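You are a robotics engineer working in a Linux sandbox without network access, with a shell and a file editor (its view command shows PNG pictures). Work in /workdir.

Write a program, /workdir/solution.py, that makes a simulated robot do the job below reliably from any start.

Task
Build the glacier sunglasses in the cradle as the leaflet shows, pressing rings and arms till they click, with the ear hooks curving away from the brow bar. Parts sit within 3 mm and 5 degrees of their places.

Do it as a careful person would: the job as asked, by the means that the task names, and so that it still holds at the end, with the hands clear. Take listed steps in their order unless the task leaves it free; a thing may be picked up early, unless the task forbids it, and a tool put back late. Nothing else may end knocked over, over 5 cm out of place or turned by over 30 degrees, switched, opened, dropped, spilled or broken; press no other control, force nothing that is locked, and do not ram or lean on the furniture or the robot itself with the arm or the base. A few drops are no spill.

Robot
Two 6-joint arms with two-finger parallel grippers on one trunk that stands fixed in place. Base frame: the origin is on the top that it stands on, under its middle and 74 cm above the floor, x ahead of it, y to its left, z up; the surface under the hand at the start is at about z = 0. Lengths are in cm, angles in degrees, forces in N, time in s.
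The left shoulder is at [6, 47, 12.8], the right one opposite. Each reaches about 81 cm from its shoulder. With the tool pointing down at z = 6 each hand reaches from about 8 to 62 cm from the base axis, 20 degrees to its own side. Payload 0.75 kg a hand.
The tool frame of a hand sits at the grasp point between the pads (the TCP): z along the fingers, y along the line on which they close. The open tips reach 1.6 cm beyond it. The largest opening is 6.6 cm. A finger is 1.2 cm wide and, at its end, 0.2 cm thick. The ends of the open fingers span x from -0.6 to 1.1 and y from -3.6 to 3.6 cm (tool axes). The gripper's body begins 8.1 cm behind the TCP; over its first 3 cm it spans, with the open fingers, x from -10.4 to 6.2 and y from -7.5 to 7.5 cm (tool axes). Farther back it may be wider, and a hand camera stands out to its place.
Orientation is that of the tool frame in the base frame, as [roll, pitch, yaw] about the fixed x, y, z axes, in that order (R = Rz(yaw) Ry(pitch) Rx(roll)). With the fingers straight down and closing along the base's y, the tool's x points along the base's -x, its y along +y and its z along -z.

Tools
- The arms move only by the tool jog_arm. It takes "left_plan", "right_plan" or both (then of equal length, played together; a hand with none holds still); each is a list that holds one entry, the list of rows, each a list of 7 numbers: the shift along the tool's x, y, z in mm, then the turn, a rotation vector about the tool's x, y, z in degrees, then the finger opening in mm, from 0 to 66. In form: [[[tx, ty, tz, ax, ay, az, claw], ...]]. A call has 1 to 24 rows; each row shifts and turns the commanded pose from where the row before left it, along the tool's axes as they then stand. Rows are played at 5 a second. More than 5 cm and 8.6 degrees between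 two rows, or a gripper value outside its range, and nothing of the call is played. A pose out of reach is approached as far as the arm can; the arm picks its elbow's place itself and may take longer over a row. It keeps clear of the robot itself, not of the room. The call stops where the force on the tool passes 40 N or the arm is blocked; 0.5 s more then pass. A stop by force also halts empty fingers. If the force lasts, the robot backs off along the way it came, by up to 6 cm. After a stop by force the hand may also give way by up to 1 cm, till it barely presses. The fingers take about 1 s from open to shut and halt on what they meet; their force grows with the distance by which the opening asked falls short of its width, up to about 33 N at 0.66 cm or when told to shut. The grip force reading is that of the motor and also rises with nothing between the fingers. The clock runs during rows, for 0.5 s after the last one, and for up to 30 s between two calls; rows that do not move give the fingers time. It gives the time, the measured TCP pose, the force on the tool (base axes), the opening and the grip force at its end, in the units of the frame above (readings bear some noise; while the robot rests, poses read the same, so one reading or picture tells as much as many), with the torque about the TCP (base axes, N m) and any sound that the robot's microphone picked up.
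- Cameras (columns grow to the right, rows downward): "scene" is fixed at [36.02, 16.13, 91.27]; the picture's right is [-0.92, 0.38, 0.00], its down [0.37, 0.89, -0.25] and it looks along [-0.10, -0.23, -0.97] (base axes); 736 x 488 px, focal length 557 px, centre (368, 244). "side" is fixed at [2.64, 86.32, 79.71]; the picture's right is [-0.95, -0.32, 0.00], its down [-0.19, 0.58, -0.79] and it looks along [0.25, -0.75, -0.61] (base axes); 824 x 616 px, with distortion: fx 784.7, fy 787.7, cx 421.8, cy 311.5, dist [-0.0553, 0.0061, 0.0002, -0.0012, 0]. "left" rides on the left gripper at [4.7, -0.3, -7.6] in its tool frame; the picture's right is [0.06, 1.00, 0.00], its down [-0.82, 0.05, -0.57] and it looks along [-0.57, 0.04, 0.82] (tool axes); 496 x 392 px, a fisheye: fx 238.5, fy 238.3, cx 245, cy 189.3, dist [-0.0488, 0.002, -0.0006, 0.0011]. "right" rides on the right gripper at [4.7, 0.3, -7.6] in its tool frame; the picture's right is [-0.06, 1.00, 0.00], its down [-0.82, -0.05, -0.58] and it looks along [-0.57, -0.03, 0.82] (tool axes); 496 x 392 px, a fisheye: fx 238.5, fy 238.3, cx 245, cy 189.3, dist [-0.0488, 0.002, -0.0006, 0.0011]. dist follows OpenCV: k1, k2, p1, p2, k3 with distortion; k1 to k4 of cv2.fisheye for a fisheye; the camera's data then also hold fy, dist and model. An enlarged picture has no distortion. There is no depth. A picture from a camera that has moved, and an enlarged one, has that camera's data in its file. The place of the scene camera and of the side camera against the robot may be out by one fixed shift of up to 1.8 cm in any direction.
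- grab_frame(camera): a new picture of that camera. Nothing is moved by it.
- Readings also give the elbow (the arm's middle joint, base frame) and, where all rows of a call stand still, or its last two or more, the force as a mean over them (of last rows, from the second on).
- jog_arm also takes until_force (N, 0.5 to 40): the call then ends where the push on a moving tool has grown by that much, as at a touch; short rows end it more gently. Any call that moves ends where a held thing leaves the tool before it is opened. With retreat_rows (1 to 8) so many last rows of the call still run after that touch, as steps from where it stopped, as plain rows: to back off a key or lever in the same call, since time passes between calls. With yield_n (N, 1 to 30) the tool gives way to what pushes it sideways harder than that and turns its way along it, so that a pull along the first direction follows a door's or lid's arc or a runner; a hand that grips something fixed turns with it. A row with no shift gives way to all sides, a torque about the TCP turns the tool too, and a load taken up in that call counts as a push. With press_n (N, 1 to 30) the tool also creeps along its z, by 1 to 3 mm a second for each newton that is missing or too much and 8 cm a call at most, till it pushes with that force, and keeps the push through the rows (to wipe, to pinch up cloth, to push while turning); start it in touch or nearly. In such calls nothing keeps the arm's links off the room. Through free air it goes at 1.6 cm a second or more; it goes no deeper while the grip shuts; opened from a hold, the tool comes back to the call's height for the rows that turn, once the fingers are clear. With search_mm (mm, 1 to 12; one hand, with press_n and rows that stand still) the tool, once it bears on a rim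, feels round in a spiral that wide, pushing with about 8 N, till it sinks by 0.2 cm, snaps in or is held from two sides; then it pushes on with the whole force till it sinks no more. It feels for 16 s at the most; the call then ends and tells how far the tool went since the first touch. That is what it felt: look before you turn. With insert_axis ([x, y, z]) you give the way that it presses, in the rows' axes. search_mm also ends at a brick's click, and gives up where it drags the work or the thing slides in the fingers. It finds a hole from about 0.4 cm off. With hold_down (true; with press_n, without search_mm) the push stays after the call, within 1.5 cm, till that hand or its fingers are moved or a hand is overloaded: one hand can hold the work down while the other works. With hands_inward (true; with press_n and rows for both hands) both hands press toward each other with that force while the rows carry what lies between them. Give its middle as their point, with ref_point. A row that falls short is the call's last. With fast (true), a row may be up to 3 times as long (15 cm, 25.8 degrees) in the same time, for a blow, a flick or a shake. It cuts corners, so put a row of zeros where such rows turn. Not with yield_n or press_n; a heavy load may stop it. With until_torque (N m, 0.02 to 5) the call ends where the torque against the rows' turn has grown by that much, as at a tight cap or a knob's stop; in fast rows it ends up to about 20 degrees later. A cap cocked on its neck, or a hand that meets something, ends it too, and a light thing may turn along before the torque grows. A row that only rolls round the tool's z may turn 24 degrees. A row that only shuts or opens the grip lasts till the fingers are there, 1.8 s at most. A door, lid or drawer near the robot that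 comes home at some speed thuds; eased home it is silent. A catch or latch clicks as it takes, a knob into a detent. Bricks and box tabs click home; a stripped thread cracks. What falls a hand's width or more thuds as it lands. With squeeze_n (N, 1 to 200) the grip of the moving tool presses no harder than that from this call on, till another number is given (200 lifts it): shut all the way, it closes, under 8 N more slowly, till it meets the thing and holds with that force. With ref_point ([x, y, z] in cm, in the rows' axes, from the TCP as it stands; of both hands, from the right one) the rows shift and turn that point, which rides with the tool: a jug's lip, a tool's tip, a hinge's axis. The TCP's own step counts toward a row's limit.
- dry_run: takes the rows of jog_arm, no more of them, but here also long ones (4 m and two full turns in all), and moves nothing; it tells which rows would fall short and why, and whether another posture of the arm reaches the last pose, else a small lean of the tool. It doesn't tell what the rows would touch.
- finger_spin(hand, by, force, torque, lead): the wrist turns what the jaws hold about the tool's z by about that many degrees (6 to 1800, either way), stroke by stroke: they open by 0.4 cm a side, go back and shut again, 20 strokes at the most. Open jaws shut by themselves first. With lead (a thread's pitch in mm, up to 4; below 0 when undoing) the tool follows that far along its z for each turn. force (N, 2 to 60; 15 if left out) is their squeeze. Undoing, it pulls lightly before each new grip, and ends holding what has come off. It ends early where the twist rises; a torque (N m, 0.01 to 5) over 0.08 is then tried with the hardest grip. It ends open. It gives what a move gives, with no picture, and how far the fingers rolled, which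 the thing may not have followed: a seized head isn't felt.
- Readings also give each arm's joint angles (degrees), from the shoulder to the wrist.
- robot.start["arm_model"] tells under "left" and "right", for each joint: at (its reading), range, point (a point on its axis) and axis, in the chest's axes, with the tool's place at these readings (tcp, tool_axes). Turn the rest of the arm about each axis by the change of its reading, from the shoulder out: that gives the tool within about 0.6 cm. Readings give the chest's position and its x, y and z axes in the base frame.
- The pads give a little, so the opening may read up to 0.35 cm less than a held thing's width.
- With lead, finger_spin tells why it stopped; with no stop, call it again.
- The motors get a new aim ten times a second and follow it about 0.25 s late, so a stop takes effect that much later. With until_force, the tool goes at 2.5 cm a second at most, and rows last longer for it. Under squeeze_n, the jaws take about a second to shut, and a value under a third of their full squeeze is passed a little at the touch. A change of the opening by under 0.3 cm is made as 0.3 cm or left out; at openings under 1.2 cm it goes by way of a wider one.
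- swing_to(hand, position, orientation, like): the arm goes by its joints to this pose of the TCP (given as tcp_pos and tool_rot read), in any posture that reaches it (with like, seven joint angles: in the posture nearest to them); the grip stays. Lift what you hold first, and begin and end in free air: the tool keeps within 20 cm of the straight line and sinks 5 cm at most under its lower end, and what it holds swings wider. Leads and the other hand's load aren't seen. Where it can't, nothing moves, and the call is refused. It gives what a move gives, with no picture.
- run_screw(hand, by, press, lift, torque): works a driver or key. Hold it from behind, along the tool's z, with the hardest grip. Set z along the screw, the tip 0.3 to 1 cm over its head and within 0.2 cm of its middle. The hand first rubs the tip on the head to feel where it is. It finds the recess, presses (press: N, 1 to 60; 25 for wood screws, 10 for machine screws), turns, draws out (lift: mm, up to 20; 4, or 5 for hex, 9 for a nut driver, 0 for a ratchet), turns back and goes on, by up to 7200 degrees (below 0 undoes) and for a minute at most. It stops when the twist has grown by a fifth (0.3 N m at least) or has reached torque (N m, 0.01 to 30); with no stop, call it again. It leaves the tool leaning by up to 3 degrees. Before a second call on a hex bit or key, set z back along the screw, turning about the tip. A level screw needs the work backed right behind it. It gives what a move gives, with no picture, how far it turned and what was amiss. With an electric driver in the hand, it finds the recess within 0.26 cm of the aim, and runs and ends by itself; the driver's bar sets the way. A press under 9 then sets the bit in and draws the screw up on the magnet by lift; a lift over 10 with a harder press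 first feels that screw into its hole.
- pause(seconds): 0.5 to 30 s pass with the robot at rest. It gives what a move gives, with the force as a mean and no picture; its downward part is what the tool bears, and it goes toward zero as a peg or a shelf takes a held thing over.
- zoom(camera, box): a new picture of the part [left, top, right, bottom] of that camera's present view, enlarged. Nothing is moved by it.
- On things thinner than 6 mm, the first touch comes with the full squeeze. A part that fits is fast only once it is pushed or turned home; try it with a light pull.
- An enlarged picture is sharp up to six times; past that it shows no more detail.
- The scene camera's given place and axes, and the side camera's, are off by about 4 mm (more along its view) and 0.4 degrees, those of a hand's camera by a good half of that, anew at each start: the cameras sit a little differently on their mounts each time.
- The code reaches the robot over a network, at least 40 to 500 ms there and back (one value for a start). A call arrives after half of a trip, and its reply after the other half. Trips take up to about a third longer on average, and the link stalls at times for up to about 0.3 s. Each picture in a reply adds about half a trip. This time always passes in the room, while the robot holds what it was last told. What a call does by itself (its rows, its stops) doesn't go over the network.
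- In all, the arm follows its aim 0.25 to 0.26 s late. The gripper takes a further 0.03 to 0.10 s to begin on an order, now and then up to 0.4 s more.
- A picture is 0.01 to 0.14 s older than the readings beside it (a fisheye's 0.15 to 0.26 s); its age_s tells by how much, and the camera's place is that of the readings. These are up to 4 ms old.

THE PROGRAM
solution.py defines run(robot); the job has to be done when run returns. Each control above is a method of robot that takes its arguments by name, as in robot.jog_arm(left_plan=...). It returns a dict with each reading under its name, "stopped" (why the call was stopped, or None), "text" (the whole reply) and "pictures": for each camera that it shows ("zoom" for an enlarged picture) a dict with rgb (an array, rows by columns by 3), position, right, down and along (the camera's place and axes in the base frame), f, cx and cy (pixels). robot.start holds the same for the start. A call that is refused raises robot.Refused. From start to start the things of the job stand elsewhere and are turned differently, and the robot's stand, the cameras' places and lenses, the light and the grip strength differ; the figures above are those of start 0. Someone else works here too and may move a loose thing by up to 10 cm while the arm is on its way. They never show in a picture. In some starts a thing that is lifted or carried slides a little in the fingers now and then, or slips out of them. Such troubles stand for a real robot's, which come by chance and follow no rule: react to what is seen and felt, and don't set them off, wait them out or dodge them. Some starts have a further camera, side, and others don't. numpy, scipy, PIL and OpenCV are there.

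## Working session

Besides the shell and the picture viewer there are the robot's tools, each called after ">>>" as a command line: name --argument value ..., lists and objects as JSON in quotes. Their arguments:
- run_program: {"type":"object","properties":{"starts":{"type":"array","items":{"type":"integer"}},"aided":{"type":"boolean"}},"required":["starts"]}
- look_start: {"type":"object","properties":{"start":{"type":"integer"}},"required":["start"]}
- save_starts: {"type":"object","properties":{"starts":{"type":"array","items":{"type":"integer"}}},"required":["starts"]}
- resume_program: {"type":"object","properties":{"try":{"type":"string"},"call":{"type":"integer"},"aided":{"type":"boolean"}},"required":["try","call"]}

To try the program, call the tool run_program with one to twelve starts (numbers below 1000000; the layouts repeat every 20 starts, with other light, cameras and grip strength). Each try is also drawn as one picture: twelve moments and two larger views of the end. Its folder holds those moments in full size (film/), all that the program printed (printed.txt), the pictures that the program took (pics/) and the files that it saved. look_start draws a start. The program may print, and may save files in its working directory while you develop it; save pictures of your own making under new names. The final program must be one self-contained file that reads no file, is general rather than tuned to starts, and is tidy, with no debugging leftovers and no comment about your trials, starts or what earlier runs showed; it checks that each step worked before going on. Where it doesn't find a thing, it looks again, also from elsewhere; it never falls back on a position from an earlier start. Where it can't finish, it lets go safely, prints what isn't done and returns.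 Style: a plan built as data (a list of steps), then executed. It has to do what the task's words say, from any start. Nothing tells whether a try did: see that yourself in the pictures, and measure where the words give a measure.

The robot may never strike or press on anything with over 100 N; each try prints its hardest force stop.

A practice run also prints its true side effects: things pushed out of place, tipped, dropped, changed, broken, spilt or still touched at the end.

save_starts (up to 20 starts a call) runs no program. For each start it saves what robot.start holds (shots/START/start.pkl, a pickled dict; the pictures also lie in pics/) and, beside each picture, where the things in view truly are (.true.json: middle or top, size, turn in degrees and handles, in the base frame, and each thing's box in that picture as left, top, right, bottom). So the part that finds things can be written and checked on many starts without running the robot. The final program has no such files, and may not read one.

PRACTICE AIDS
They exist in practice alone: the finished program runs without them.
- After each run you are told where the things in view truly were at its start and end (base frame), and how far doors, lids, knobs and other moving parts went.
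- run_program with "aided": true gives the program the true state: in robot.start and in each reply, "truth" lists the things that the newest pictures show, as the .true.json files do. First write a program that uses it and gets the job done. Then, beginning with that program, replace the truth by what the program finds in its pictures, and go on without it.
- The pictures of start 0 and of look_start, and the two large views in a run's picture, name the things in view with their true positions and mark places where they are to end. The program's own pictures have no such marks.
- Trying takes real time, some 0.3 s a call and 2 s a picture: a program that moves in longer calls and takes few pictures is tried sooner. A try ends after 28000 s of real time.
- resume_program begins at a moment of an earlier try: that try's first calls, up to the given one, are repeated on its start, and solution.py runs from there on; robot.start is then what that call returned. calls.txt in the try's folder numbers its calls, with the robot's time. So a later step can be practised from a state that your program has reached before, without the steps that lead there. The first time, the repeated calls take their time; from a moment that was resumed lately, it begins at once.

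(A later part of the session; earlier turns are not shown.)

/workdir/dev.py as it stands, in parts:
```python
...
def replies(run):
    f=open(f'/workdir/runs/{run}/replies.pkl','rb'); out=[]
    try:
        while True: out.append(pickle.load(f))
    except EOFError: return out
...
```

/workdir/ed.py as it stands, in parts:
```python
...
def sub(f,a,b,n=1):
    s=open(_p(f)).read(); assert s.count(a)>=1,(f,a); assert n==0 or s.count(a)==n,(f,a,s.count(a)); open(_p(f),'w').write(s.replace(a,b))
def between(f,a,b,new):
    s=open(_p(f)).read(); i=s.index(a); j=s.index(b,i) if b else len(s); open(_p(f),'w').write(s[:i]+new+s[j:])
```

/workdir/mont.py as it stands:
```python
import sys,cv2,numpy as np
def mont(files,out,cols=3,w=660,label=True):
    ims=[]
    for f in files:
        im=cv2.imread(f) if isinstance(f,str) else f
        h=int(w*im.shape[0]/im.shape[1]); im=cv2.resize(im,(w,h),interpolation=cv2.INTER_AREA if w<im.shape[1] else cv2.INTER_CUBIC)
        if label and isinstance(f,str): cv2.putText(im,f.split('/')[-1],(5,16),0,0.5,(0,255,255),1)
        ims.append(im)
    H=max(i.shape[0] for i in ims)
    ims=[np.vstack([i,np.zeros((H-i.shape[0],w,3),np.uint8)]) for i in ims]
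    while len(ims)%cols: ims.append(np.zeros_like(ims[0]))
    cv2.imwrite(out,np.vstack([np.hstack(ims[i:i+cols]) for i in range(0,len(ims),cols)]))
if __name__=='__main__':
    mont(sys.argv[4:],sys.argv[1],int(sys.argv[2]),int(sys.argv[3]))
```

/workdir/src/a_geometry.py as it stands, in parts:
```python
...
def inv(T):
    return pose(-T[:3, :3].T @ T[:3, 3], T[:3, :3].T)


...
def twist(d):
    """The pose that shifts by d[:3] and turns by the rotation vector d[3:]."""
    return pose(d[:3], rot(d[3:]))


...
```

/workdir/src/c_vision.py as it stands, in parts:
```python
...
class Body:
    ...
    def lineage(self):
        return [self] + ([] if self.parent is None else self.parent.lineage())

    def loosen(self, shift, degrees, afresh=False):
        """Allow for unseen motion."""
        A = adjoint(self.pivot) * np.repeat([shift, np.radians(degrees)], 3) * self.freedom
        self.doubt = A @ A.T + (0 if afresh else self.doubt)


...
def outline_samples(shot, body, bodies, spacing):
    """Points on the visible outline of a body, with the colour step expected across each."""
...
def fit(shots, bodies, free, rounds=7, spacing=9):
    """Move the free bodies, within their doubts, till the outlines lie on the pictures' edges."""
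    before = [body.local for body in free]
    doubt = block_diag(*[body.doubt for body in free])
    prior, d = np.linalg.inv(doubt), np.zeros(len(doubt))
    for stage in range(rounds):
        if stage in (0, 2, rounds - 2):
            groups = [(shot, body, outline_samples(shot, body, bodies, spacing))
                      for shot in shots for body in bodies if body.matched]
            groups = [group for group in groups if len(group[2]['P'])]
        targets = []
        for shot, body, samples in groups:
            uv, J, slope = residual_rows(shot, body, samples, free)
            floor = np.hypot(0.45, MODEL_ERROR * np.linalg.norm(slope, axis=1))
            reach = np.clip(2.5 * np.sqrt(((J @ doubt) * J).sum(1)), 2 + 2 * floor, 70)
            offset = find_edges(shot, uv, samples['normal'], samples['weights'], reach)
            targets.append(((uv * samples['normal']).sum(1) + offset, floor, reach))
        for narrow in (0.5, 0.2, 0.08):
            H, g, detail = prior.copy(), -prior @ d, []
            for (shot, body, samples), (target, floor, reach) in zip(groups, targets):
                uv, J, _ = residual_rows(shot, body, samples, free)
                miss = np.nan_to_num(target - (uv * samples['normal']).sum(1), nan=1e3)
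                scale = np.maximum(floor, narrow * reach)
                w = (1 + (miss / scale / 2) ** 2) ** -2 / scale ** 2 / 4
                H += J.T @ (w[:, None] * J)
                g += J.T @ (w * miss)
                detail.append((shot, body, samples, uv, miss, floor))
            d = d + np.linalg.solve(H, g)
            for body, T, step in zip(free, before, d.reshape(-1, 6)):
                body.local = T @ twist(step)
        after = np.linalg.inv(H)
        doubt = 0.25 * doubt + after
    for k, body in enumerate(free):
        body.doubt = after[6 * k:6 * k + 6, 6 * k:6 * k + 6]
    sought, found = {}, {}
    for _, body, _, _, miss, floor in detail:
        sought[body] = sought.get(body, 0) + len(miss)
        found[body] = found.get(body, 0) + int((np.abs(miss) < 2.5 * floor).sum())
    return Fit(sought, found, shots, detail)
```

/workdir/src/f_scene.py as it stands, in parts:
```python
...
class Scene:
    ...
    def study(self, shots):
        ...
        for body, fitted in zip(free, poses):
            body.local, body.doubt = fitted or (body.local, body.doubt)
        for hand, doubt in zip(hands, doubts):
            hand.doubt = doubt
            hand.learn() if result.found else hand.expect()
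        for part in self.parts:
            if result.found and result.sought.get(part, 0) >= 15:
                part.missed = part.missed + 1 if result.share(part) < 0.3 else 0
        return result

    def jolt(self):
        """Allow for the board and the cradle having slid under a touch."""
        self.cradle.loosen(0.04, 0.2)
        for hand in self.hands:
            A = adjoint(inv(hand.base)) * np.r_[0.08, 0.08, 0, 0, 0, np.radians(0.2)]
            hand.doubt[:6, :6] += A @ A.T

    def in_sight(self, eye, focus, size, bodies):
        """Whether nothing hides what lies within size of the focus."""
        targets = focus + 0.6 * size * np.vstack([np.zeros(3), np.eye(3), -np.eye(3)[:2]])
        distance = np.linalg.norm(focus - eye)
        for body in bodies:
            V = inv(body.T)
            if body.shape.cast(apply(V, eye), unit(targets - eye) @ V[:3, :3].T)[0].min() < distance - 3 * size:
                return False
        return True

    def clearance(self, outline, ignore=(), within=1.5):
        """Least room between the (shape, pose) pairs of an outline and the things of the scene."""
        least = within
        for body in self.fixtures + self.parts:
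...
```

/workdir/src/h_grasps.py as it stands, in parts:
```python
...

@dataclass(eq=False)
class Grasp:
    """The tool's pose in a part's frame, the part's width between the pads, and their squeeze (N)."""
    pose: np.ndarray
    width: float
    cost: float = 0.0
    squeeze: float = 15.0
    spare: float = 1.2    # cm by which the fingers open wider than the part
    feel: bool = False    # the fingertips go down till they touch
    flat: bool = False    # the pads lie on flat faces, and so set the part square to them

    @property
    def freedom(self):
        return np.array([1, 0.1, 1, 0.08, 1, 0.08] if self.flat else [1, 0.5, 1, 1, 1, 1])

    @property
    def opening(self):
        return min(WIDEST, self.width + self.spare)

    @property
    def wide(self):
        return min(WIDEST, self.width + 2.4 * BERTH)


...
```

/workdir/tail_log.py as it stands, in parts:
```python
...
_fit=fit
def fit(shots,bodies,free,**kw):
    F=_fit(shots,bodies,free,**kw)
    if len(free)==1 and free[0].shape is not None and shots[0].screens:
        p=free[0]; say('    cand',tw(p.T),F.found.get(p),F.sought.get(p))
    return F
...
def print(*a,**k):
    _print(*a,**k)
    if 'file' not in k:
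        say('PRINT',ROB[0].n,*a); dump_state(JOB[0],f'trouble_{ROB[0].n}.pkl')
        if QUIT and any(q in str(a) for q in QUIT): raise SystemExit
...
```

```bash
cd /workdir; cat ed.py build.py; grep -v "look@\|cand" runs/018_start22/dev.txt | cut -c1-170 | sed -n 1,140p
```

```text
import glob
def _p(f): return glob.glob('src/'+f[0]+'_*.py')[0]
def sub(f,a,b,n=1):
    s=open(_p(f)).read(); assert s.count(a)>=1,(f,a); assert n==0 or s.count(a)==n,(f,a,s.count(a)); open(_p(f),'w').write(s.replace(a,b))
def between(f,a,b,new):
    s=open(_p(f)).read(); i=s.index(a); j=s.index(b,i) if b else len(s); open(_p(f),'w').write(s[:i]+new+s[j:])
"""build.py [exp.py ...]  -> solution.py = src + dev tail"""
import sys,glob
parts=[open(f).read().rstrip('\n') for f in sorted(glob.glob('/workdir/src/[a-z]_*.py'))]
parts+=[open(f).read() for f in sys.argv[1:]]
open('/workdir/solution.py','w').write('\n\n\n'.join(parts).rstrip('\n')+'\n')
 =calibrate@17 [ 4.34 -0.24 -7.7 ]
 =calibrate@28 [ 4.3   0.26 -7.6 ]
search@30 frame missed 0
examine@37 frame [ 5.95 17.56  2.25]
 =examine@53 True [5.90 17.50 1.61 | -0.1 1.3 60.8] TRUE 5.9 17.5 2.1 yaw 61 tilt 2 ERR 0.0 0.0 0.1
search@53 shield missed 0
examine@60 shield [ 6.92 -9.78  2.06]
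 =examine@76 True [6.90 -9.74 0.63 | -0.1 0.1 -78.1] TRUE 6.9 -9.7 2.1 yaw 102 tilt 0 ERR 0.0 -0.0 0.0
search@76 shield missed 0
examine@83 shield [  8.47 -15.04   2.17]
 =examine@100 True [8.51 -15.03 0.63 | 0.5 0.3 -0.0] TRUE 8.5 -15.0 2.1 yaw 0 tilt 0 ERR 0.0 -0.0 0.0
#### frame @100 t=176
 =first_leg@100 frame 1.1 left w5.5/0 goal
grip@102 frame [5.93 17.51 1.61 | -0.1 1.6 60.7]
 =behold@108 frame [5.90 17.51 1.61 | -0.2 1.8 60.8] TRUE 5.9 17.5 2.1 yaw 61 tilt 2 ERR 0.0 0.0 0.1
 =behold@114 frame [5.89 17.51 1.60 | -0.3 2.0 60.7] TRUE 5.9 17.5 2.1 yaw 61 tilt 2 ERR 0.0 0.0 0.1
 =advance@118 -1.0 0.12 True F4 w6.61 c0
 =grip@120 [-0.05 -0.00 0.04 | 0.1 0.0 0.1] F6 w5.39 c0
 =advance@124 1.0 1.50 True F-4 w5.39 c0
 =behold@127 frame [0.04 -0.00 -0.06 | 0.1 0.2 -0.2] TRUE 6.1 17.4 3.9 yaw 61 tilt 2 ERR 0.0 -0.0 0.0
 =behold@133 frame [0.03 -0.01 -0.08 | -0.1 0.4 -0.2] TRUE 0.2 0.1 6.9 yaw 0 tilt 0 ERR 0.0 -0.1 0.2
 =behold@142 frame [0.03 -0.01 -0.06 | -0.0 -0.2 -0.2] TRUE 0.0 0.0 5.0 yaw 0 tilt 1 ERR -0.1 -0.1 0.1
 =behold@151 frame [0.03 -0.01 -0.05 | -0.0 -0.1 -0.2] TRUE 0.1 0.1 4.0 yaw 1 tilt 0 ERR -0.1 -0.1 0.1
 =line_up@151 2 [0.02 0.03 0.88 | 0.0 -0.1 0.2]
 =advance@157 -1.0 0.88 False F8 w5.39 c0
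 =ease [0.04 0.00 2.69 | -0.2 0.0 0.4] F3 w5.39 c0
let_go@158 left F3 w5.39 c0
 =advance@164 1.0 1.00 True F-1 w5.92 c0
 =advance@167 1.0 1.50 True F-3 w6.61 c0
 =behold@172 frame [0.05 0.01 2.65 | 0.1 -0.4 0.3] TRUE 0.1 0.1 3.2 yaw 1 tilt 0 ERR -0.0 -0.1 0.1
 =gauge@172 frame [0.05 0.01 2.65 | 0.1 -0.3 0.3] TRUE 0.1 0.1 3.2 yaw 1 tilt 0 ERR -0.0 -0.1 0.1
DONE frame [0.05 0.01 2.65 | 0.1 -0.3 0.3] TRUE 0.1 0.1 3.2 yaw 1 tilt 0 ERR -0.0 -0.1 0.1
#### left lens @172 t=312
 =first_leg@172 lens 0.5 left w4.5/0 goal
 =first_leg@172 lens 1.4 left w4.5/0 goal
 =first_leg@172 lens 0.5 left w4.5/0 goal
grip@174 lens [-2.01 12.48 1.79 | 0.2 -0.8 0.0]
 =behold@179 lens [-2.01 12.51 1.83 | 0.3 -0.2 0.0] TRUE -2.0 12.5 1.9 yaw 0 tilt 0 ERR -0.0 0.0 0.0
 =behold@185 lens [-2.00 12.51 1.83 | 0.1 -0.0 0.0] TRUE -2.0 12.5 1.9 yaw 0 tilt 0 ERR 0.0 0.0 0.0
 =advance@187 -1.0 0.23 True F3 w5.71 c0
 =grip@189 [-0.06 -0.02 0.05 | -0.1 -0.2 -0.1] F5 w4.44 c0
 =advance@193 1.0 1.00 True F-6 w4.44 c0
 =advance@196 1.0 1.50 True F-7 w4.44 c0
 =behold@199 lens [0.02 -0.00 -0.04 | 0.4 1.4 -0.0] TRUE -2.0 12.6 4.7 yaw 0 tilt 0 ERR 0.1 -0.1 0.0
 =behold@205 lens [0.03 -0.00 -0.07 | 0.2 1.8 0.0] TRUE 0.3 3.6 6.9 yaw 0 tilt 1 ERR -0.0 -0.0 0.1
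 =behold@215 lens [0.03 0.00 -0.07 | 0.6 2.0 -0.1] TRUE -0.1 3.7 4.5 yaw 2 tilt 8 ERR 0.0 -0.0 0.1
 =behold@227 lens [0.03 -0.00 -0.06 | 0.3 1.7 -0.1] TRUE 0.5 3.7 3.9 yaw -3 tilt 15 ERR 0.0 -0.1 0.1
PRINT 227 left lens: the frame is not where it was
set_aside@228 left
 =advance@238 -1.0 4.94 False F14 w4.44 c0
 =ease [-11.84 5.31 0.49 | -16.4 2.8 -3.9] F3 w4.44 c0
let_go@239 left F3 w4.44 c0
 =advance@244 1.0 1.00 True F-5 w4.93 c0
 =advance@247 1.0 1.50 True F-6 w6.61 c0
search@247 frame missed 3
examine@247 frame [ 0.05 -0.04  3.22]
 =examine@263 False [-1.38 0.32 2.52 | -10.2 -5.1 -171.0] TRUE 3.7 -8.2 3.2 yaw 1 tilt 0 ERR -5.0 8.6 -0.1
examine@274 frame [ 3.65 -8.22  3.46]
 =examine@290 True [3.67 -8.21 2.71 | -0.1 -1.2 0.3] TRUE 3.7 -8.2 3.2 yaw 1 tilt 0 ERR -0.0 -0.0 0.1
#### frame @290 t=541
 =first_leg@290 frame 1.3 right w5.5/0 goal
grip@290 frame [3.67 -8.21 2.71 | -0.1 -1.2 0.3]
 =behold@295 frame [3.69 -8.20 2.68 | -0.0 -0.2 0.4] TRUE 3.7 -8.2 3.2 yaw 1 tilt 0 ERR -0.0 0.0 0.1
 =behold@301 frame [3.69 -8.20 2.69 | 0.0 -0.1 0.4] TRUE 3.7 -8.2 3.2 yaw 1 tilt 0 ERR -0.0 0.0 0.1
 =advance@303 -1.0 0.22 True F4 w6.54 c0
 =grip@305 [0.01 -0.03 0.13 | -0.3 0.3 0.1] F3 w5.39 c0
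 =advance@310 1.0 1.50 True F-6 w5.39 c0
 =behold@313 frame [-0.00 -0.01 -0.10 | 0.4 -1.3 -0.4] TRUE 3.7 -8.1 4.9 yaw 1 tilt 1 ERR -0.0 -0.1 0.1
 =behold@317 frame [0.00 -0.01 -0.10 | 0.4 -1.4 -0.4] TRUE 0.2 0.2 7.2 yaw 0 tilt 1 ERR 0.0 -0.1 0.1
 =behold@326 frame [-0.01 -0.01 -0.10 | 0.4 -1.0 -0.4] TRUE -0.1 0.0 4.8 yaw 0 tilt 1 ERR 0.0 0.0 0.1
 =behold@337 frame [-0.02 -0.02 -0.09 | 0.2 -0.6 -0.4] TRUE 0.1 0.0 3.9 yaw 0 tilt 1 ERR -0.1 -0.0 0.1
 =line_up@337 2 [0.00 -0.04 0.81 | -0.7 0.1 -0.2]
 =advance@341 -1.0 0.81 True F6 w5.39 c0
 =ease [0.06 0.05 2.64 | -0.6 0.3 -0.2] F4 w5.39 c0
let_go@342 right F4 w5.39 c0
 =advance@348 1.0 1.00 True F-2 w5.92 c0
 =advance@352 1.0 1.50 True F-6 w6.61 c0
 =behold@357 frame [-0.05 0.02 2.65 | 0.0 -0.6 -0.6] TRUE 0.0 0.1 3.2 yaw 0 tilt 0 ERR -0.0 -0.1 0.1
 =gauge@357 frame [-0.06 0.02 2.65 | 0.1 -0.7 -0.5] TRUE 0.0 0.1 3.2 yaw 0 tilt 0 ERR -0.0 -0.1 0.1
DONE frame [-0.06 0.02 2.65 | 0.1 -0.7 -0.5] TRUE 0.0 0.1 3.2 yaw 0 tilt 0 ERR -0.0 -0.1 0.1
search@357 lens missed 0
examine@357 lens [-11.9    5.28   0.56]
 =examine@375 True [-12.06 5.13 0.11 | 1.6 2.6 146.2] TRUE -12.0 5.2 0.1 yaw -4 tilt 0 ERR -0.1 -0.1 0.1
#### left lens @375 t=702
 =first_leg@375 lens 3.1 left nipw4.5/0 goal
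grip@375 lens [-12.06 5.13 0.11 | 1.6 2.6 146.2]
 =behold@380 lens [-12.06 5.14 0.11 | 1.6 2.0 145.8] TRUE -12.0 5.2 0.1 yaw -4 tilt 0 ERR -0.1 -0.1 0.1
 =behold@386 lens [-12.07 5.15 0.10 | 1.4 1.3 145.9] TRUE -12.0 5.2 0.1 yaw -4 tilt 0 ERR -0.1 -0.0 0.1
 =advance@392 -1.0 0.62 False F10 w5.63 c0
 =grip@395 [0.06 0.00 0.12 | 0.1 -0.1 0.0] F3 w4.48 c0
 =advance@399 1.0 1.00 True F-5 w4.48 c0
 =behold@402 lens [-0.06 -0.02 -0.12 | 0.2 0.6 0.0] TRUE -12.0 5.2 1.3 yaw -4 tilt 0 ERR -0.1 -0.0 0.1
 =behold@407 lens [-0.06 -0.01 -0.11 | 0.1 0.5 0.2] TRUE 0.2 3.7 6.5 yaw -10 tilt 2 ERR 0.0 -0.1 0.1
 =behold@415 lens [-0.07 -0.02 -0.09 | -0.1 0.2 0.0] TRUE 0.0 3.7 5.3 yaw -10 tilt 3 ERR 0.0 -0.1 0.1
 =behold@427 lens [-0.02 -0.02 -0.12 | 0.5 -0.8 0.2] TRUE 0.0 3.7 3.8 yaw -11 tilt 2 ERR -0.0 -0.1 0.1
 =line_up@427 2 [0.02 0.04 0.97 | -0.8 0.7 0.0]
 =advance@429 -1.0 0.15 True F4 w4.48 c0
 =ease [-0.01 3.58 3.71 | -2.1 -0.8 139.2] F4 w4.48 c0
let_go@429 left F4 w4.48 c0
 =advance@435 1.0 1.00 True F-5 w4.97 c0
 =advance@438 1.0 1.50 True F-5 w6.58 c0
 =behold@443 lens [-0.01 3.53 0.21 | -1.9 -0.6 140.0] TRUE 0.0 3.6 2.9 yaw -11 tilt 0 ERR 0.0 -0.0 0.1
 =gauge@443 lens [-0.01 3.53 0.21 | -1.9 -0.6 140.0] TRUE 0.0 3.6 2.9 yaw -11 tilt 0 ERR 0.0 -0.0 0.1
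DONE left lens [-0.01 3.53 0.21 | -1.9 -0.6 140.0] TRUE 0.0 3.6 2.9 yaw -11 tilt 0 ERR 0.0 -0.0 0.1
#### right lens @443 t=825
pull_out@443 
grip@445 lens [-0.43 8.95 2.81 | -3.0 -3.9 -62.4]
 =behold@450 lens [-0.52 8.93 0.22 | -1.2 -2.8 -61.0] TRUE -0.4 9.0 2.9 yaw -53 tilt 2 ERR -0.1 -0.0 0.1
 =behold@456 lens [-0.52 8.93 0.22 | 0.0 -2.1 -60.6] TRUE -0.4 9.0 2.9 yaw -53 tilt 2 ERR -0.1 -0.0 0.1
 =advance@459 -1.0 0.24 True F4 w5.67 c0
 =grip@461 [-0.10 0.00 0.08 | 0.2 -0.2 -0.2] F5 w4.44 c0
grip@461 frame [-0.01 0.02 2.68 | -0.1 -0.1 -0.4]
 =behold@466 frame [-0.06 -0.14 2.75 | 0.7 0.1 1.1] TRUE -0.1 -0.3 3.5 yaw 1 tilt 2 ERR 0.1 0.0 -0.1
 =behold@473 frame [0.17 -0.26 2.95 | -1.4 0.5 2.1] TRUE 0.2 -0.4 3.6 yaw 3 tilt 3 ERR 0.0 0.1 -0.0
 =advance@477 -1.0 0.17 True F2 w6.61 c0
 =grip@479 [-0.08 0.03 0.07 | -0.1 -0.1 -0.0] F2 w5.42 c0
 =behold@485 frame [0.03 -0.00 -0.24 | -0.6 -1.0 -0.3] TRUE 0.2 -0.4 3.5 yaw 3 tilt 3 ERR -0.0 0.0 0.1
 =behold@491 frame [0.05 -0.02 -0.39 | -3.2 -0.3 -0.9] TRUE -0.1 -0.2 3.7 yaw 4 tilt 6 ERR -0.1 0.0 0.0
let_go@492 right F1 w1.29 c0
PRINT 494 right lens: the lens slipped out of the left hand
 =advance@501 1.0 1.50 True F-6 w0.28 c0
 =advance@504 1.0 1.50 True F-9 w0.32 c0
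 =advance@507 1.0 1.50 True F-8 w0.28 c0
 =advance@512 1.0 1.50 True F-4 w2.66 c0
 =advance@515 1.0 1.50 True F-6 w2.66 c0
 =advance@518 1.0 1.50 True F-6 w2.66 c0
 =advance@521 1.0 1.50 True F-5 w2.66 c0
 =advance@523 1.0 1.50 True F-6 w2.66 c0
 =advance@525 1.0 1.50 True F-7 w2.66 c0
 =advance@527 1.0 1.50 True F-6 w2.66 c0
 =advance@529 1.0 1.50 True F-6 w2.66 c0
search@530 frame missed 0
examine@530 frame [-2.29  0.91  3.71]
 =examine@546 True [-1.21 1.59 2.97 | 1.2 -5.3 -30.7] TRUE -1.3 1.6 3.5 yaw -30 tilt 5 ERR 0.0 -0.0 0.1
#### frame @546 t=1004
 =first_leg@546 frame 1.3 right w5.5/0 goal
grip@548 frame [-1.21 1.59 2.97 | 1.2 -5.3 -30.7]
 =behold@553 frame [-1.27 1.58 2.95 | 1.5 -5.2 -30.5] TRUE -1.3 1.6 3.5 yaw -30 tilt 5 ERR -0.0 -0.0 0.0
 =behold@561 frame [-1.28 1.59 2.96 | 1.5 -5.3 -30.5] TRUE -1.3 1.6 3.5 yaw -30 tilt 5 ERR -0.0 -0.0 0.1
 =advance@564 -1.0 0.20 True F4 w6.58 c0
```

```bash
cd /workdir && for s in 21 22; do echo == $s; grep -v "look@\|cand\|advance" runs/018_start$s/dev.txt | cut -c1-150 | awk '/^pull_out/{f=1} f{print} /=pull_out|PRINT/{f=0}' ; grep "PRINT\|DONE" runs/018_start$s/dev.txt | cut -c1-80; done
```

```text
== 21
pull_out@448 
grip@450 lens [-0.86 9.36 2.80 | -0.9 -1.5 -61.1]
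 =behold@455 lens [-0.78 9.36 0.14 | -0.6 0.6 -61.3] TRUE -0.8 9.4 2.9 yaw -56 tilt 1 ERR -0.0 -0.1 0.0
 =behold@462 lens [-0.79 9.35 0.17 | -0.2 0.8 -61.8] TRUE -0.8 9.4 2.9 yaw -56 tilt 1 ERR -0.0 -0.1 0.0
 =grip@472 [-0.27 -0.07 -0.01 | 0.4 -0.4 0.1] F4 w4.42 c0
grip@472 frame [-0.02 -0.04 2.64 | 0.1 -0.1 0.2]
 =behold@477 frame [0.00 -0.05 2.70 | -0.1 -0.5 -0.1] TRUE 0.0 -0.1 3.2 yaw 0 tilt 1 ERR -0.0 -0.1 0.1
 =behold@482 frame [0.01 -0.06 2.72 | -0.0 -0.5 -0.1] TRUE 0.0 -0.1 3.2 yaw 0 tilt 1 ERR -0.0 -0.1 0.1
 =grip@489 [-0.02 -0.02 0.17 | 0.1 0.0 0.0] F2 w5.41 c0
 =behold@495 frame [0.02 -0.00 -0.15 | -0.1 -0.5 0.2] TRUE 0.0 -0.1 3.2 yaw -1 tilt 1 ERR -0.1 -0.1 0.1
 =behold@501 frame [0.02 0.00 -0.15 | -0.0 -0.5 0.2] TRUE -0.1 0.0 3.2 yaw 0 tilt 1 ERR -0.1 -0.1 0.1
 =behold@507 frame [0.02 0.00 -0.15 | 0.0 -0.4 0.2] TRUE -0.1 -0.1 3.3 yaw 0 tilt 0 ERR -0.1 0.0 0.0
 =behold@513 frame [0.01 0.00 -0.15 | 0.0 -0.3 0.2] TRUE -0.1 -0.1 3.3 yaw 0 tilt 0 ERR -0.2 0.1 0.0
 =behold@519 frame [0.02 0.00 -0.15 | 0.1 0.2 0.2] TRUE -0.1 -0.1 3.3 yaw 1 tilt 1 ERR -0.2 0.1 0.1
 =behold@525 frame [0.02 0.00 -0.15 | -0.0 0.3 0.2] TRUE -0.1 0.0 3.3 yaw 1 tilt 1 ERR -0.3 0.1 0.1
 =behold@531 frame [0.02 0.00 -0.15 | 0.1 0.8 0.1] TRUE 0.1 -0.1 3.4 yaw -1 tilt 1 ERR -0.5 0.2 0.1
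 =behold@537 frame [0.02 -0.00 -0.16 | -0.0 0.5 0.2] TRUE 0.1 -0.2 3.3 yaw -1 tilt 1 ERR -0.4 0.2 0.1
let_go@537 right F3 w5.41 c0
 =pull_out@546 
DONE frame [-0.02 -0.01 2.68 | 0.0 -1.1 1.7] TRUE 0.0 0.0 3.2 yaw 2 tilt 0 ERR 0
PRINT 200 left lens: the lens is not where it was
DONE frame [-0.01 0.07 2.65 | 0.1 -0.2 0.3] TRUE 0.0 0.0 3.2 yaw 0 tilt 0 ERR -0
DONE left lens [0.03 3.54 0.33 | -2.1 -0.2 0.0] TRUE 0.0 3.6 2.9 yaw 0 tilt 0 ER
DONE right lens [-0.01 -3.58 0.17 | -0.6 -0.2 -59.7] TRUE 0.0 -3.6 2.9 yaw -55 t
DONE left ring [-0.02 3.66 0.45 | 0.1 0.3 0.3] TRUE -0.0 3.7 3.3 yaw -15 tilt 0 
DONE right ring [-0.02 -3.66 0.48 | 0.0 0.7 -0.0] TRUE -0.2 -3.6 3.3 yaw 0 tilt 
DONE left arm [0.81 7.05 0.43 | 0.2 0.0 -0.0] TRUE 0.7 7.1 8.8 yaw 0 tilt 0 ERR 
DONE right arm [0.81 -7.07 0.45 | -0.2 0.4 0.0] TRUE 0.8 -7.0 8.8 yaw 0 tilt 0 E
DONE left shield [0.01 0.02 0.91 | -0.3 0.1 0.4] TRUE 0.7 7.0 5.3 yaw 180 tilt 0
DONE right shield [-0.01 0.07 0.84 | -0.1 -0.3 180.0] TRUE 1.0 -7.0 5.3 yaw 1 ti
DONE left hook [0.05 0.00 9.60 | -0.2 -2.1 -1.3] TRUE -0.4 7.0 14.8 yaw 1 tilt 3
DONE right hook [0.06 0.04 9.62 | -0.1 -1.8 0.3] TRUE -0.0 -7.1 14.8 yaw 1 tilt 
PRINT 1442 The sunglasses are built.
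== 22
pull_out@443 
grip@445 lens [-0.43 8.95 2.81 | -3.0 -3.9 -62.4]
 =behold@450 lens [-0.52 8.93 0.22 | -1.2 -2.8 -61.0] TRUE -0.4 9.0 2.9 yaw -53 tilt 2 ERR -0.1 -0.0 0.1
 =behold@456 lens [-0.52 8.93 0.22 | 0.0 -2.1 -60.6] TRUE -0.4 9.0 2.9 yaw -53 tilt 2 ERR -0.1 -0.0 0.1
 =grip@461 [-0.10 0.00 0.08 | 0.2 -0.2 -0.2] F5 w4.44 c0
grip@461 frame [-0.01 0.02 2.68 | -0.1 -0.1 -0.4]
 =behold@466 frame [-0.06 -0.14 2.75 | 0.7 0.1 1.1] TRUE -0.1 -0.3 3.5 yaw 1 tilt 2 ERR 0.1 0.0 -0.1
 =behold@473 frame [0.17 -0.26 2.95 | -1.4 0.5 2.1] TRUE 0.2 -0.4 3.6 yaw 3 tilt 3 ERR 0.0 0.1 -0.0
 =grip@479 [-0.08 0.03 0.07 | -0.1 -0.1 -0.0] F2 w5.42 c0
 =behold@485 frame [0.03 -0.00 -0.24 | -0.6 -1.0 -0.3] TRUE 0.2 -0.4 3.5 yaw 3 tilt 3 ERR -0.0 0.0 0.1
 =behold@491 frame [0.05 -0.02 -0.39 | -3.2 -0.3 -0.9] TRUE -0.1 -0.2 3.7 yaw 4 tilt 6 ERR -0.1 0.0 0.0
let_go@492 right F1 w1.29 c0
PRINT 494 right lens: the lens slipped out of the left hand
pull_out@637 
PRINT 637 right lens: the hands can not take the wedged lens and the frame together
pull_out@654 
PRINT 654 right lens: the hands can not take the wedged lens and the frame together
pull_out@670 
grip@670 lens [-0.69 8.70 2.80 | 1.9 -3.3 -92.5]
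 =behold@675 lens [-0.69 8.67 2.80 | 1.9 -1.9 -92.5] TRUE -0.7 8.7 2.8 yaw -39 tilt 2 ERR 0.0 -0.0 0.1
 =behold@681 lens [-0.68 8.66 2.79 | 1.6 -1.7 -92.3] TRUE -0.7 8.7 2.8 yaw -39 tilt 2 ERR 0.0 -0.0 0.1
 =grip@690 [-0.17 -0.08 0.06 | 0.3 -0.1 -0.0] F5 w4.41 c0
grip@690 frame [-0.03 -0.09 2.69 | -0.2 -0.0 -1.3]
 =behold@695 frame [0.09 -0.02 2.82 | -1.3 -0.6 0.8] TRUE 0.0 0.1 3.4 yaw 1 tilt 2 ERR 0.1 -0.1 0.1
 =behold@702 frame [0.12 -0.03 2.87 | -1.7 -0.6 0.8] TRUE 0.1 0.0 3.4 yaw 1 tilt 2 ERR 0.0 -0.1 0.1
 =grip@712 [0.04 0.01 0.04 | -0.1 0.1 0.2] F2 w5.39 c0
 =behold@718 frame [-0.15 -0.00 -0.05 | -0.8 -0.1 -0.1] TRUE 0.1 0.1 3.4 yaw 1 tilt 2 ERR -0.0 -0.1 0.1
 =behold@724 frame [-0.15 -0.00 -0.04 | -0.7 -0.0 -0.1] TRUE 0.0 0.1 3.4 yaw 1 tilt 2 ERR 0.1 -0.1 0.1
 =behold@730 frame [-0.15 -0.00 -0.05 | -0.7 0.1 -0.1] TRUE 0.1 0.0 3.4 yaw 1 tilt 2 ERR -0.0 0.0 0.1
 =behold@736 frame [-0.15 -0.00 -0.05 | -0.6 0.2 -0.0] TRUE 0.0 0.1 3.4 yaw 1 tilt 2 ERR 0.0 -0.1 0.1
 =behold@742 frame [-0.15 0.00 -0.04 | -0.8 0.3 -0.2] TRUE 0.0 0.1 3.4 yaw 1 tilt 2 ERR -0.0 -0.0 0.1
 =behold@748 frame [-0.15 -0.00 -0.04 | -0.8 0.7 -0.1] TRUE 0.0 0.0 3.4 yaw 1 tilt 1 ERR -0.2 0.2 0.1
 =behold@754 frame [-0.15 -0.00 -0.04 | -0.8 1.0 -0.2] TRUE -0.1 0.1 3.4 yaw 1 tilt 1 ERR -0.3 0.2 0.1
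 =behold@760 frame [-0.15 -0.01 -0.04 | -0.7 1.2 -0.1] TRUE -0.1 0.0 3.4 yaw 0 tilt 1 ERR -0.5 0.4 0.1
 =behold@766 frame [-0.14 -0.00 -0.04 | -0.7 1.6 -0.1] TRUE 0.0 0.0 3.4 yaw 0 tilt 1 ERR -0.7 0.5 0.2
 =behold@772 frame [-0.14 -0.00 -0.04 | -0.6 2.1 -0.2] TRUE -0.1 0.0 3.5 yaw 0 tilt 2 ERR -0.8 0.6 0.1
 =behold@778 frame [-0.02 -0.00 -0.03 | -1.1 3.1 -3.0] TRUE 0.0 0.0 3.5 yaw 2 tilt 3 ERR -0.9 0.6 0.1
 =behold@784 frame [0.09 -0.01 -0.03 | -0.9 3.9 -5.0] TRUE 0.0 0.0 3.5 yaw 3 tilt 3 ERR -0.9 0.6 0.1
 =behold@790 frame [0.18 -0.01 -0.09 | -1.6 4.9 -6.7] TRUE -0.2 -0.1 3.6 yaw 4 tilt 5 ERR -0.7 0.6 0.1
let_go@791 right F3 w5.39 c0
PRINT 793 right lens: the lens slipped out of the left hand
pull_out@1012 
grip@1012 lens [-2.14 9.79 2.83 | -1.4 -0.1 -102.6]
 =behold@1017 lens [-2.13 9.77 2.83 | -1.8 1.1 -102.8] TRUE -0.8 9.2 2.9 yaw -45 tilt 0 ERR -1.4 0.6 0.0
 =behold@1025 lens [-2.11 9.77 2.83 | -1.8 1.2 -102.8] TRUE -0.8 9.2 2.9 yaw -45 tilt 0 ERR -1.3 0.6 0.0
 =grip@1037 [-0.13 -0.07 0.00 | 0.4 -0.1 0.1] F5 w4.41 c0
grip@1037 frame [-0.81 0.61 2.67 | -0.2 -0.1 3.9]
 =behold@1042 frame [-0.02 -0.08 2.69 | -0.1 0.2 0.3] TRUE -0.1 -0.1 3.2 yaw 1 tilt 0 ERR -0.7 0.5 0.1
 =behold@1049 frame [-0.02 -0.10 2.71 | 0.4 0.7 0.2] TRUE -0.0 -0.2 3.2 yaw 1 tilt 0 ERR -0.7 0.6 0.1
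 =grip@1054 [-0.02 -0.01 0.06 | -0.1 -0.3 -0.1] F10 w5.39 c0
 =behold@1060 frame [-0.01 -0.00 -0.07 | -0.0 -0.4 0.1] TRUE -0.0 -0.1 3.2 yaw 1 tilt 0 ERR -0.7 0.6 0.1
 =behold@1066 frame [-0.00 0.00 -0.08 | -0.0 -0.6 0.0] TRUE -0.1 0.0 3.2 yaw 1 tilt 0 ERR -0.7 0.6 0.1
 =behold@1072 frame [0.00 0.00 -0.08 | 0.0 -0.6 0.0] TRUE -0.1 0.0 3.2 yaw 0 tilt 0 ERR -0.7 0.6 0.1
 =behold@1078 frame [0.00 -0.00 -0.08 | 0.1 -0.6 0.1] TRUE -0.1 0.0 3.2 yaw 0 tilt 0 ERR -0.8 0.6 0.1
 =behold@1084 frame [-0.00 0.00 -0.08 | 0.2 -0.6 0.1] TRUE -0.1 0.0 3.2 yaw 1 tilt 0 ERR -0.8 0.7 0.1
 =behold@1090 frame [0.01 -0.00 -0.09 | 0.1 -0.4 0.1] TRUE -0.1 0.0 3.3 yaw 0 tilt 1 ERR -0.9 0.7 0.1
 =behold@1096 frame [0.01 -0.00 -0.09 | 0.2 -0.2 0.1] TRUE 0.0 0.0 3.3 yaw 0 tilt 1 ERR -1.0 0.7 0.1
 =behold@1102 frame [0.01 -0.00 -0.09 | 0.1 0.1 0.0] TRUE -0.1 0.0 3.3 yaw 0 tilt 1 ERR -1.0 0.7 0.1
 =behold@1108 frame [0.01 -0.00 -0.09 | 0.1 0.4 0.0] TRUE -0.1 0.0 3.4 yaw 1 tilt 2 ERR -1.0 0.8 0.1
 =behold@1114 frame [0.01 -0.00 -0.08 | 0.1 1.2 -0.0] TRUE -0.1 0.1 3.5 yaw 1 tilt 3 ERR -1.1 0.8 0.1
 =behold@1120 frame [0.01 -0.00 -0.09 | -0.1 1.3 -0.1] TRUE -0.4 0.3 3.6 yaw 1 tilt 3 ERR -1.1 0.7 0.1
 =behold@1126 frame [0.02 -0.00 -0.09 | -0.1 1.6 -0.1] TRUE 0.2 -0.2 3.5 yaw -2 tilt 2 ERR -1.8 1.4 0.2
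 =behold@1132 frame [0.03 -0.00 -0.10 | -0.2 1.0 -0.1] TRUE 0.2 -0.1 3.5 yaw -3 tilt 2 ERR -0.6 0.4 0.0
let_go@1132 right F4 w5.39 c0
 =pull_out@1142 
DONE frame [0.05 0.01 2.65 | 0.1 -0.3 0.3] TRUE 0.1 0.1 3.2 yaw 1 tilt 0 ERR -0.
PRINT 227 left lens: the frame is not where it was
DONE frame [-0.06 0.02 2.65 | 0.1 -0.7 -0.5] TRUE 0.0 0.1 3.2 yaw 0 tilt 0 ERR -
DONE left lens [-0.01 3.53 0.21 | -1.9 -0.6 140.0] TRUE 0.0 3.6 2.9 yaw -11 tilt
PRINT 494 right lens: the lens slipped out of the left hand
DONE frame [-0.06 0.04 2.65 | 0.0 -0.6 -1.2] TRUE -0.1 0.0 3.2 yaw -1 tilt 0 ERR
PRINT 637 right lens: the hands can not take the wedged lens and the frame toget
PRINT 654 right lens: the hands can not take the wedged lens and the frame toget
PRINT 793 right lens: the lens slipped out of the left hand
DONE frame [-0.02 -0.00 2.65 | -0.0 0.2 -0.2] TRUE 0.0 0.0 3.2 yaw 0 tilt 0 ERR 
DONE left lens [0.01 3.62 0.21 | -1.5 0.7 -100.6] TRUE -0.0 3.6 2.9 yaw -44 tilt
PRINT 1200 right lens: the lens is not in its place
DONE right lens [0.05 -3.56 0.36 | 0.8 -0.6 100.4] TRUE 0.1 -3.5 2.9 yaw -39 til
DONE left ring [-0.01 3.58 0.42 | 1.0 -0.3 0.6] TRUE -0.2 3.5 3.3 yaw -6 tilt 0 
DONE right ring [-0.00 -3.63 0.43 | 0.6 0.0 0.4] TRUE -0.0 -3.7 3.3 yaw 0 tilt 0
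DONE left arm [0.80 7.07 0.43 | 0.1 0.3 0.1] TRUE 0.7 7.0 8.8 yaw 1 tilt 0 ERR -
DONE right arm [0.79 -7.08 0.45 | -0.0 0.5 -0.1] TRUE 0.8 -7.1 8.8 yaw 0 tilt 0 
PRINT 1727 frame: the fingers did not close on the frame
PRINT 1875 left shield: the shield is not in its place
DONE right shield [-0.03 0.00 0.90 | -0.5 -0.3 0.0] TRUE 1.0 -6.9 5.3 yaw 182 ti
DONE left hook [0.05 -0.03 9.60 | 0.4 -0.9 -0.2] TRUE -0.2 7.0 14.8 yaw 2 tilt 1
DONE right hook [0.04 -0.02 9.63 | -0.2 -2.4 -1.4] TRUE 0.0 -7.0 14.8 yaw 0 tilt
PRINT 2182 The sunglasses are built.
```

```bash
cd /workdir && grep -v "look@\|cand\|advance" runs/018_start27/dev.txt | cut -c1-150 | grep -A4 "search@" | grep "search\|=examine"; cat an32.py; cat an29.py
```

```text
search@30 frame missed 0
 =examine@54 True [5.50 19.01 1.58 | -0.1 0.3 33.7] TRUE 5.5 19.0 2.1 yaw 34 tilt 0 ERR 0.0 0.0 0.1
search@54 shield missed 0
 =examine@79 True [13.24 -11.50 0.61 | 77.1 51.3 41.1] TRUE 14.5 -12.2 0.6 yaw 150 tilt 90 ERR 0.0 -0.1 0.0
search@79 shield missed 0
 =examine@102 True [10.61 5.81 0.62 | -0.0 -1.8 165.1] TRUE 10.6 5.8 2.1 yaw -15 tilt 0 ERR 0.0 -0.0 0.0
search@574 shield missed 4
 =examine@593 True [13.39 -11.39 0.59 | 76.2 52.0 42.3] TRUE 14.6 -12.2 0.5 yaw 151 tilt 90 ERR 0.1 0.1 0.1
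from dev import *
import sys
r=sys.argv[1]; R=replies(r)
for n in range(int(sys.argv[2]),int(sys.argv[3])):
    name,kw,rep=R[n]; tr=rep.get('truth') or []
    f=[(t['name'][-5:],t['centre'],t['yaw'],t.get('tilt')) for t in tr if t['name'] in('glacier frame','dark lens')]
    if name in('jog_arm',): print(n,name,rep['t'],rep['left_tcp_pos'],rep['left_ft_force'],re.findall('heard.*',rep['text']),rep['stopped'] or '')
    elif f and name=='zoom': print(n,f)
from dev import *
import sys
for r in sys.argv[1:]:
  print(r)
  for s in sorted(glob.glob(f'runs/{r}/state_*.pkl'),key=lambda s:int(s.split('_')[-1][:-4])):
    j=state(s[5:]); f=j.parts.get('frame')
    print(' ',s.split('_')[-1][:-4],'cr',tw(j.scene.cradle.T),'fr',f and tw(f.T),*[k[0]+'a'+tw(j.parts[k].local) for k in('left arm',) if k in j.parts])
```

```bash
cd /workdir && cp -r src src_018 && cat > e1.py <<'EOF'
from ed import *
# --- c: fit only what the free bodies affect; Fit totals; refit
between('c','@dataclass\nclass Fit:','def fit(','''@dataclass
class Fit:
    """The outcome of a fit: for each body, how many samples were looked for and were found."""
    shots: list
    sought: Counter = field(default_factory=Counter)
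    found: Counter = field(default_factory=Counter)

    def share(self, body):
        return self.found[body] / max(self.sought[body], 1)

    def sees(self, body, share=0.5, least=15):
        return self.found[body] >= least and self.share(body) >= share

    @property
    def hits(self):
        return sum(self.found.values())

    @property
    def overall(self):
        return self.hits / max(sum(self.sought.values()), 1)


''')
sub('c','''            groups = [(shot, body, outline_samples(shot, body, bodies, spacing))
                      for shot in shots for body in bodies if body.matched]
''','''            groups = [(shot, body, outline_samples(shot, body, bodies, spacing)) for shot in shots for body in bodies
                      if body.matched and set(free) & {*body.lineage(), *shot.camera.lineage()}]
''')
sub('c','H, g, detail = prior.copy(), -prior @ d, []','H, g, result = prior.copy(), -prior @ d, Fit(shots)')
sub('c','''                detail.append((shot, body, samples, uv, miss, floor))
''','''                result.sought[body] += len(miss)
                result.found[body] += int((np.abs(miss) < 2.5 * floor).sum())
''')
between('c','    sought, found = {}, {}',None,'''    return result


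def refit(shots, bodies, part, hints=(), guesses=()):
    """Fit one part afresh from where it is, from round about and from other poses (in its parent's frame).

    The best fit is kept; of fits that are about as good, one from a hint.
    """
    random, spread = np.random.default_rng(0), np.repeat([0.2, np.radians(5)], 3) * part.freedom
    nearby = [part.local @ part.pivot @ twist(random.normal(0, spread)) @ inv(part.pivot) for _ in range(6)]
    fits = []
    for starts, favour, plays in (([part.local, *hints], 1.08, (0.1, 0.05)), (nearby, 1, (0.12, 0.05)),
                                  (guesses, 1, (0.3, 0.15, 0.05))):
        for start in starts:
            part.local = start
            for play in plays:
                part.loosen(play, 25 * play, afresh=True)
                seen = fit(shots, bodies, [part])
            fits.append((favour * seen.hits * seen.overall, part.local, part.doubt, seen))
    _, part.local, part.doubt, seen = max(fits, key=lambda found: found[0])
    return seen
''')
EOF
python e1.py && grep -n "\.found\|\.sought\|\.detail\|Fit(" src/[a-k]_*.py | cut -c1-170
```

```text
src/c_vision.py:192:        return self.found[body] / max(self.sought[body], 1)
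src/c_vision.py:195:        return self.found[body] >= least and self.share(body) >= share
src/c_vision.py:199:        return sum(self.found.values())
src/c_vision.py:203:        return self.hits / max(sum(self.sought.values()), 1)
src/c_vision.py:224:            H, g, result = prior.copy(), -prior @ d, Fit(shots)
src/c_vision.py:232:                result.sought[body] += len(miss)
src/c_vision.py:233:                result.found[body] += int((np.abs(miss) < 2.5 * floor).sum())
src/f_scene.py:76:            if best is None or sum(result.found.values()) > 1.04 * sum(best[0].found.values()):
src/f_scene.py:78:            poor = [body for body, n in best[0].sought.items() if n >= 25 and best[0].share(body) < 0.55]
src/f_scene.py:82:        if sum(result.found.values()) < max(30, 0.4 * sum(result.sought.values())):
src/f_scene.py:83:            result, poses = Fit(result.sought, {}, result.shots, result.detail), [None] * len(hands) + kept
src/f_scene.py:88:            hand.learn() if result.found else hand.expect()
src/f_scene.py:90:            if result.found and result.sought.get(part, 0) >= 15:
src/i_finder.py:237:        merit = seen.found.get(part, 0) * seen.share(part) * (1.1 if k < len(hints) else 1)
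```

```bash
cd /workdir && cat > an33.py <<'EOF'
from dev import *
import sys
for d in sorted(glob.glob('runs/01[458]_start*')):
    r=d[5:]
    try: R=replies(r)
    except Exception as e: continue
    t0=R[0].get('truth')
    if not t0: continue
    out=set()
    for n in range(1,min(len(R),100)):
        tr=R[n][2].get('truth') or []
        for t in tr:
            c=[np.linalg.norm(np.array(t['centre'])-u['centre']) for u in t0 if u['name']==t['name']]
            if c and min(c)>0.6 and len(c)>=sum(u['name']==t['name'] for u in tr) and not any(o[0]==t['name'] for o in out): out.add((t['name'],n,round(min(c),1)))
    print(r,len(t0),out)
EOF
python an33.py
```

```text
014_start0 14 set()
014_start10 14 set()
014_start3 16 set()
014_start7 15 set()
015_start0 14 set()
015_start1 15 set()
015_start11 14 set()
015_start13 14 set()
015_start18 14 set()
015_start2 14 set()
015_start4 14 set()
015_start5 14 set()
015_start6 14 set()
015_start9 15 set()
018_start20 14 set()
018_start21 15 set()
018_start22 14 set()
018_start23 15 set()
018_start26 15 set()
018_start27 14 set()
018_start28 14 set()
018_start31 15 set()
018_start33 14 set()
018_start37 14 set()
018_start38 14 set()
018_start39 14 set()
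```

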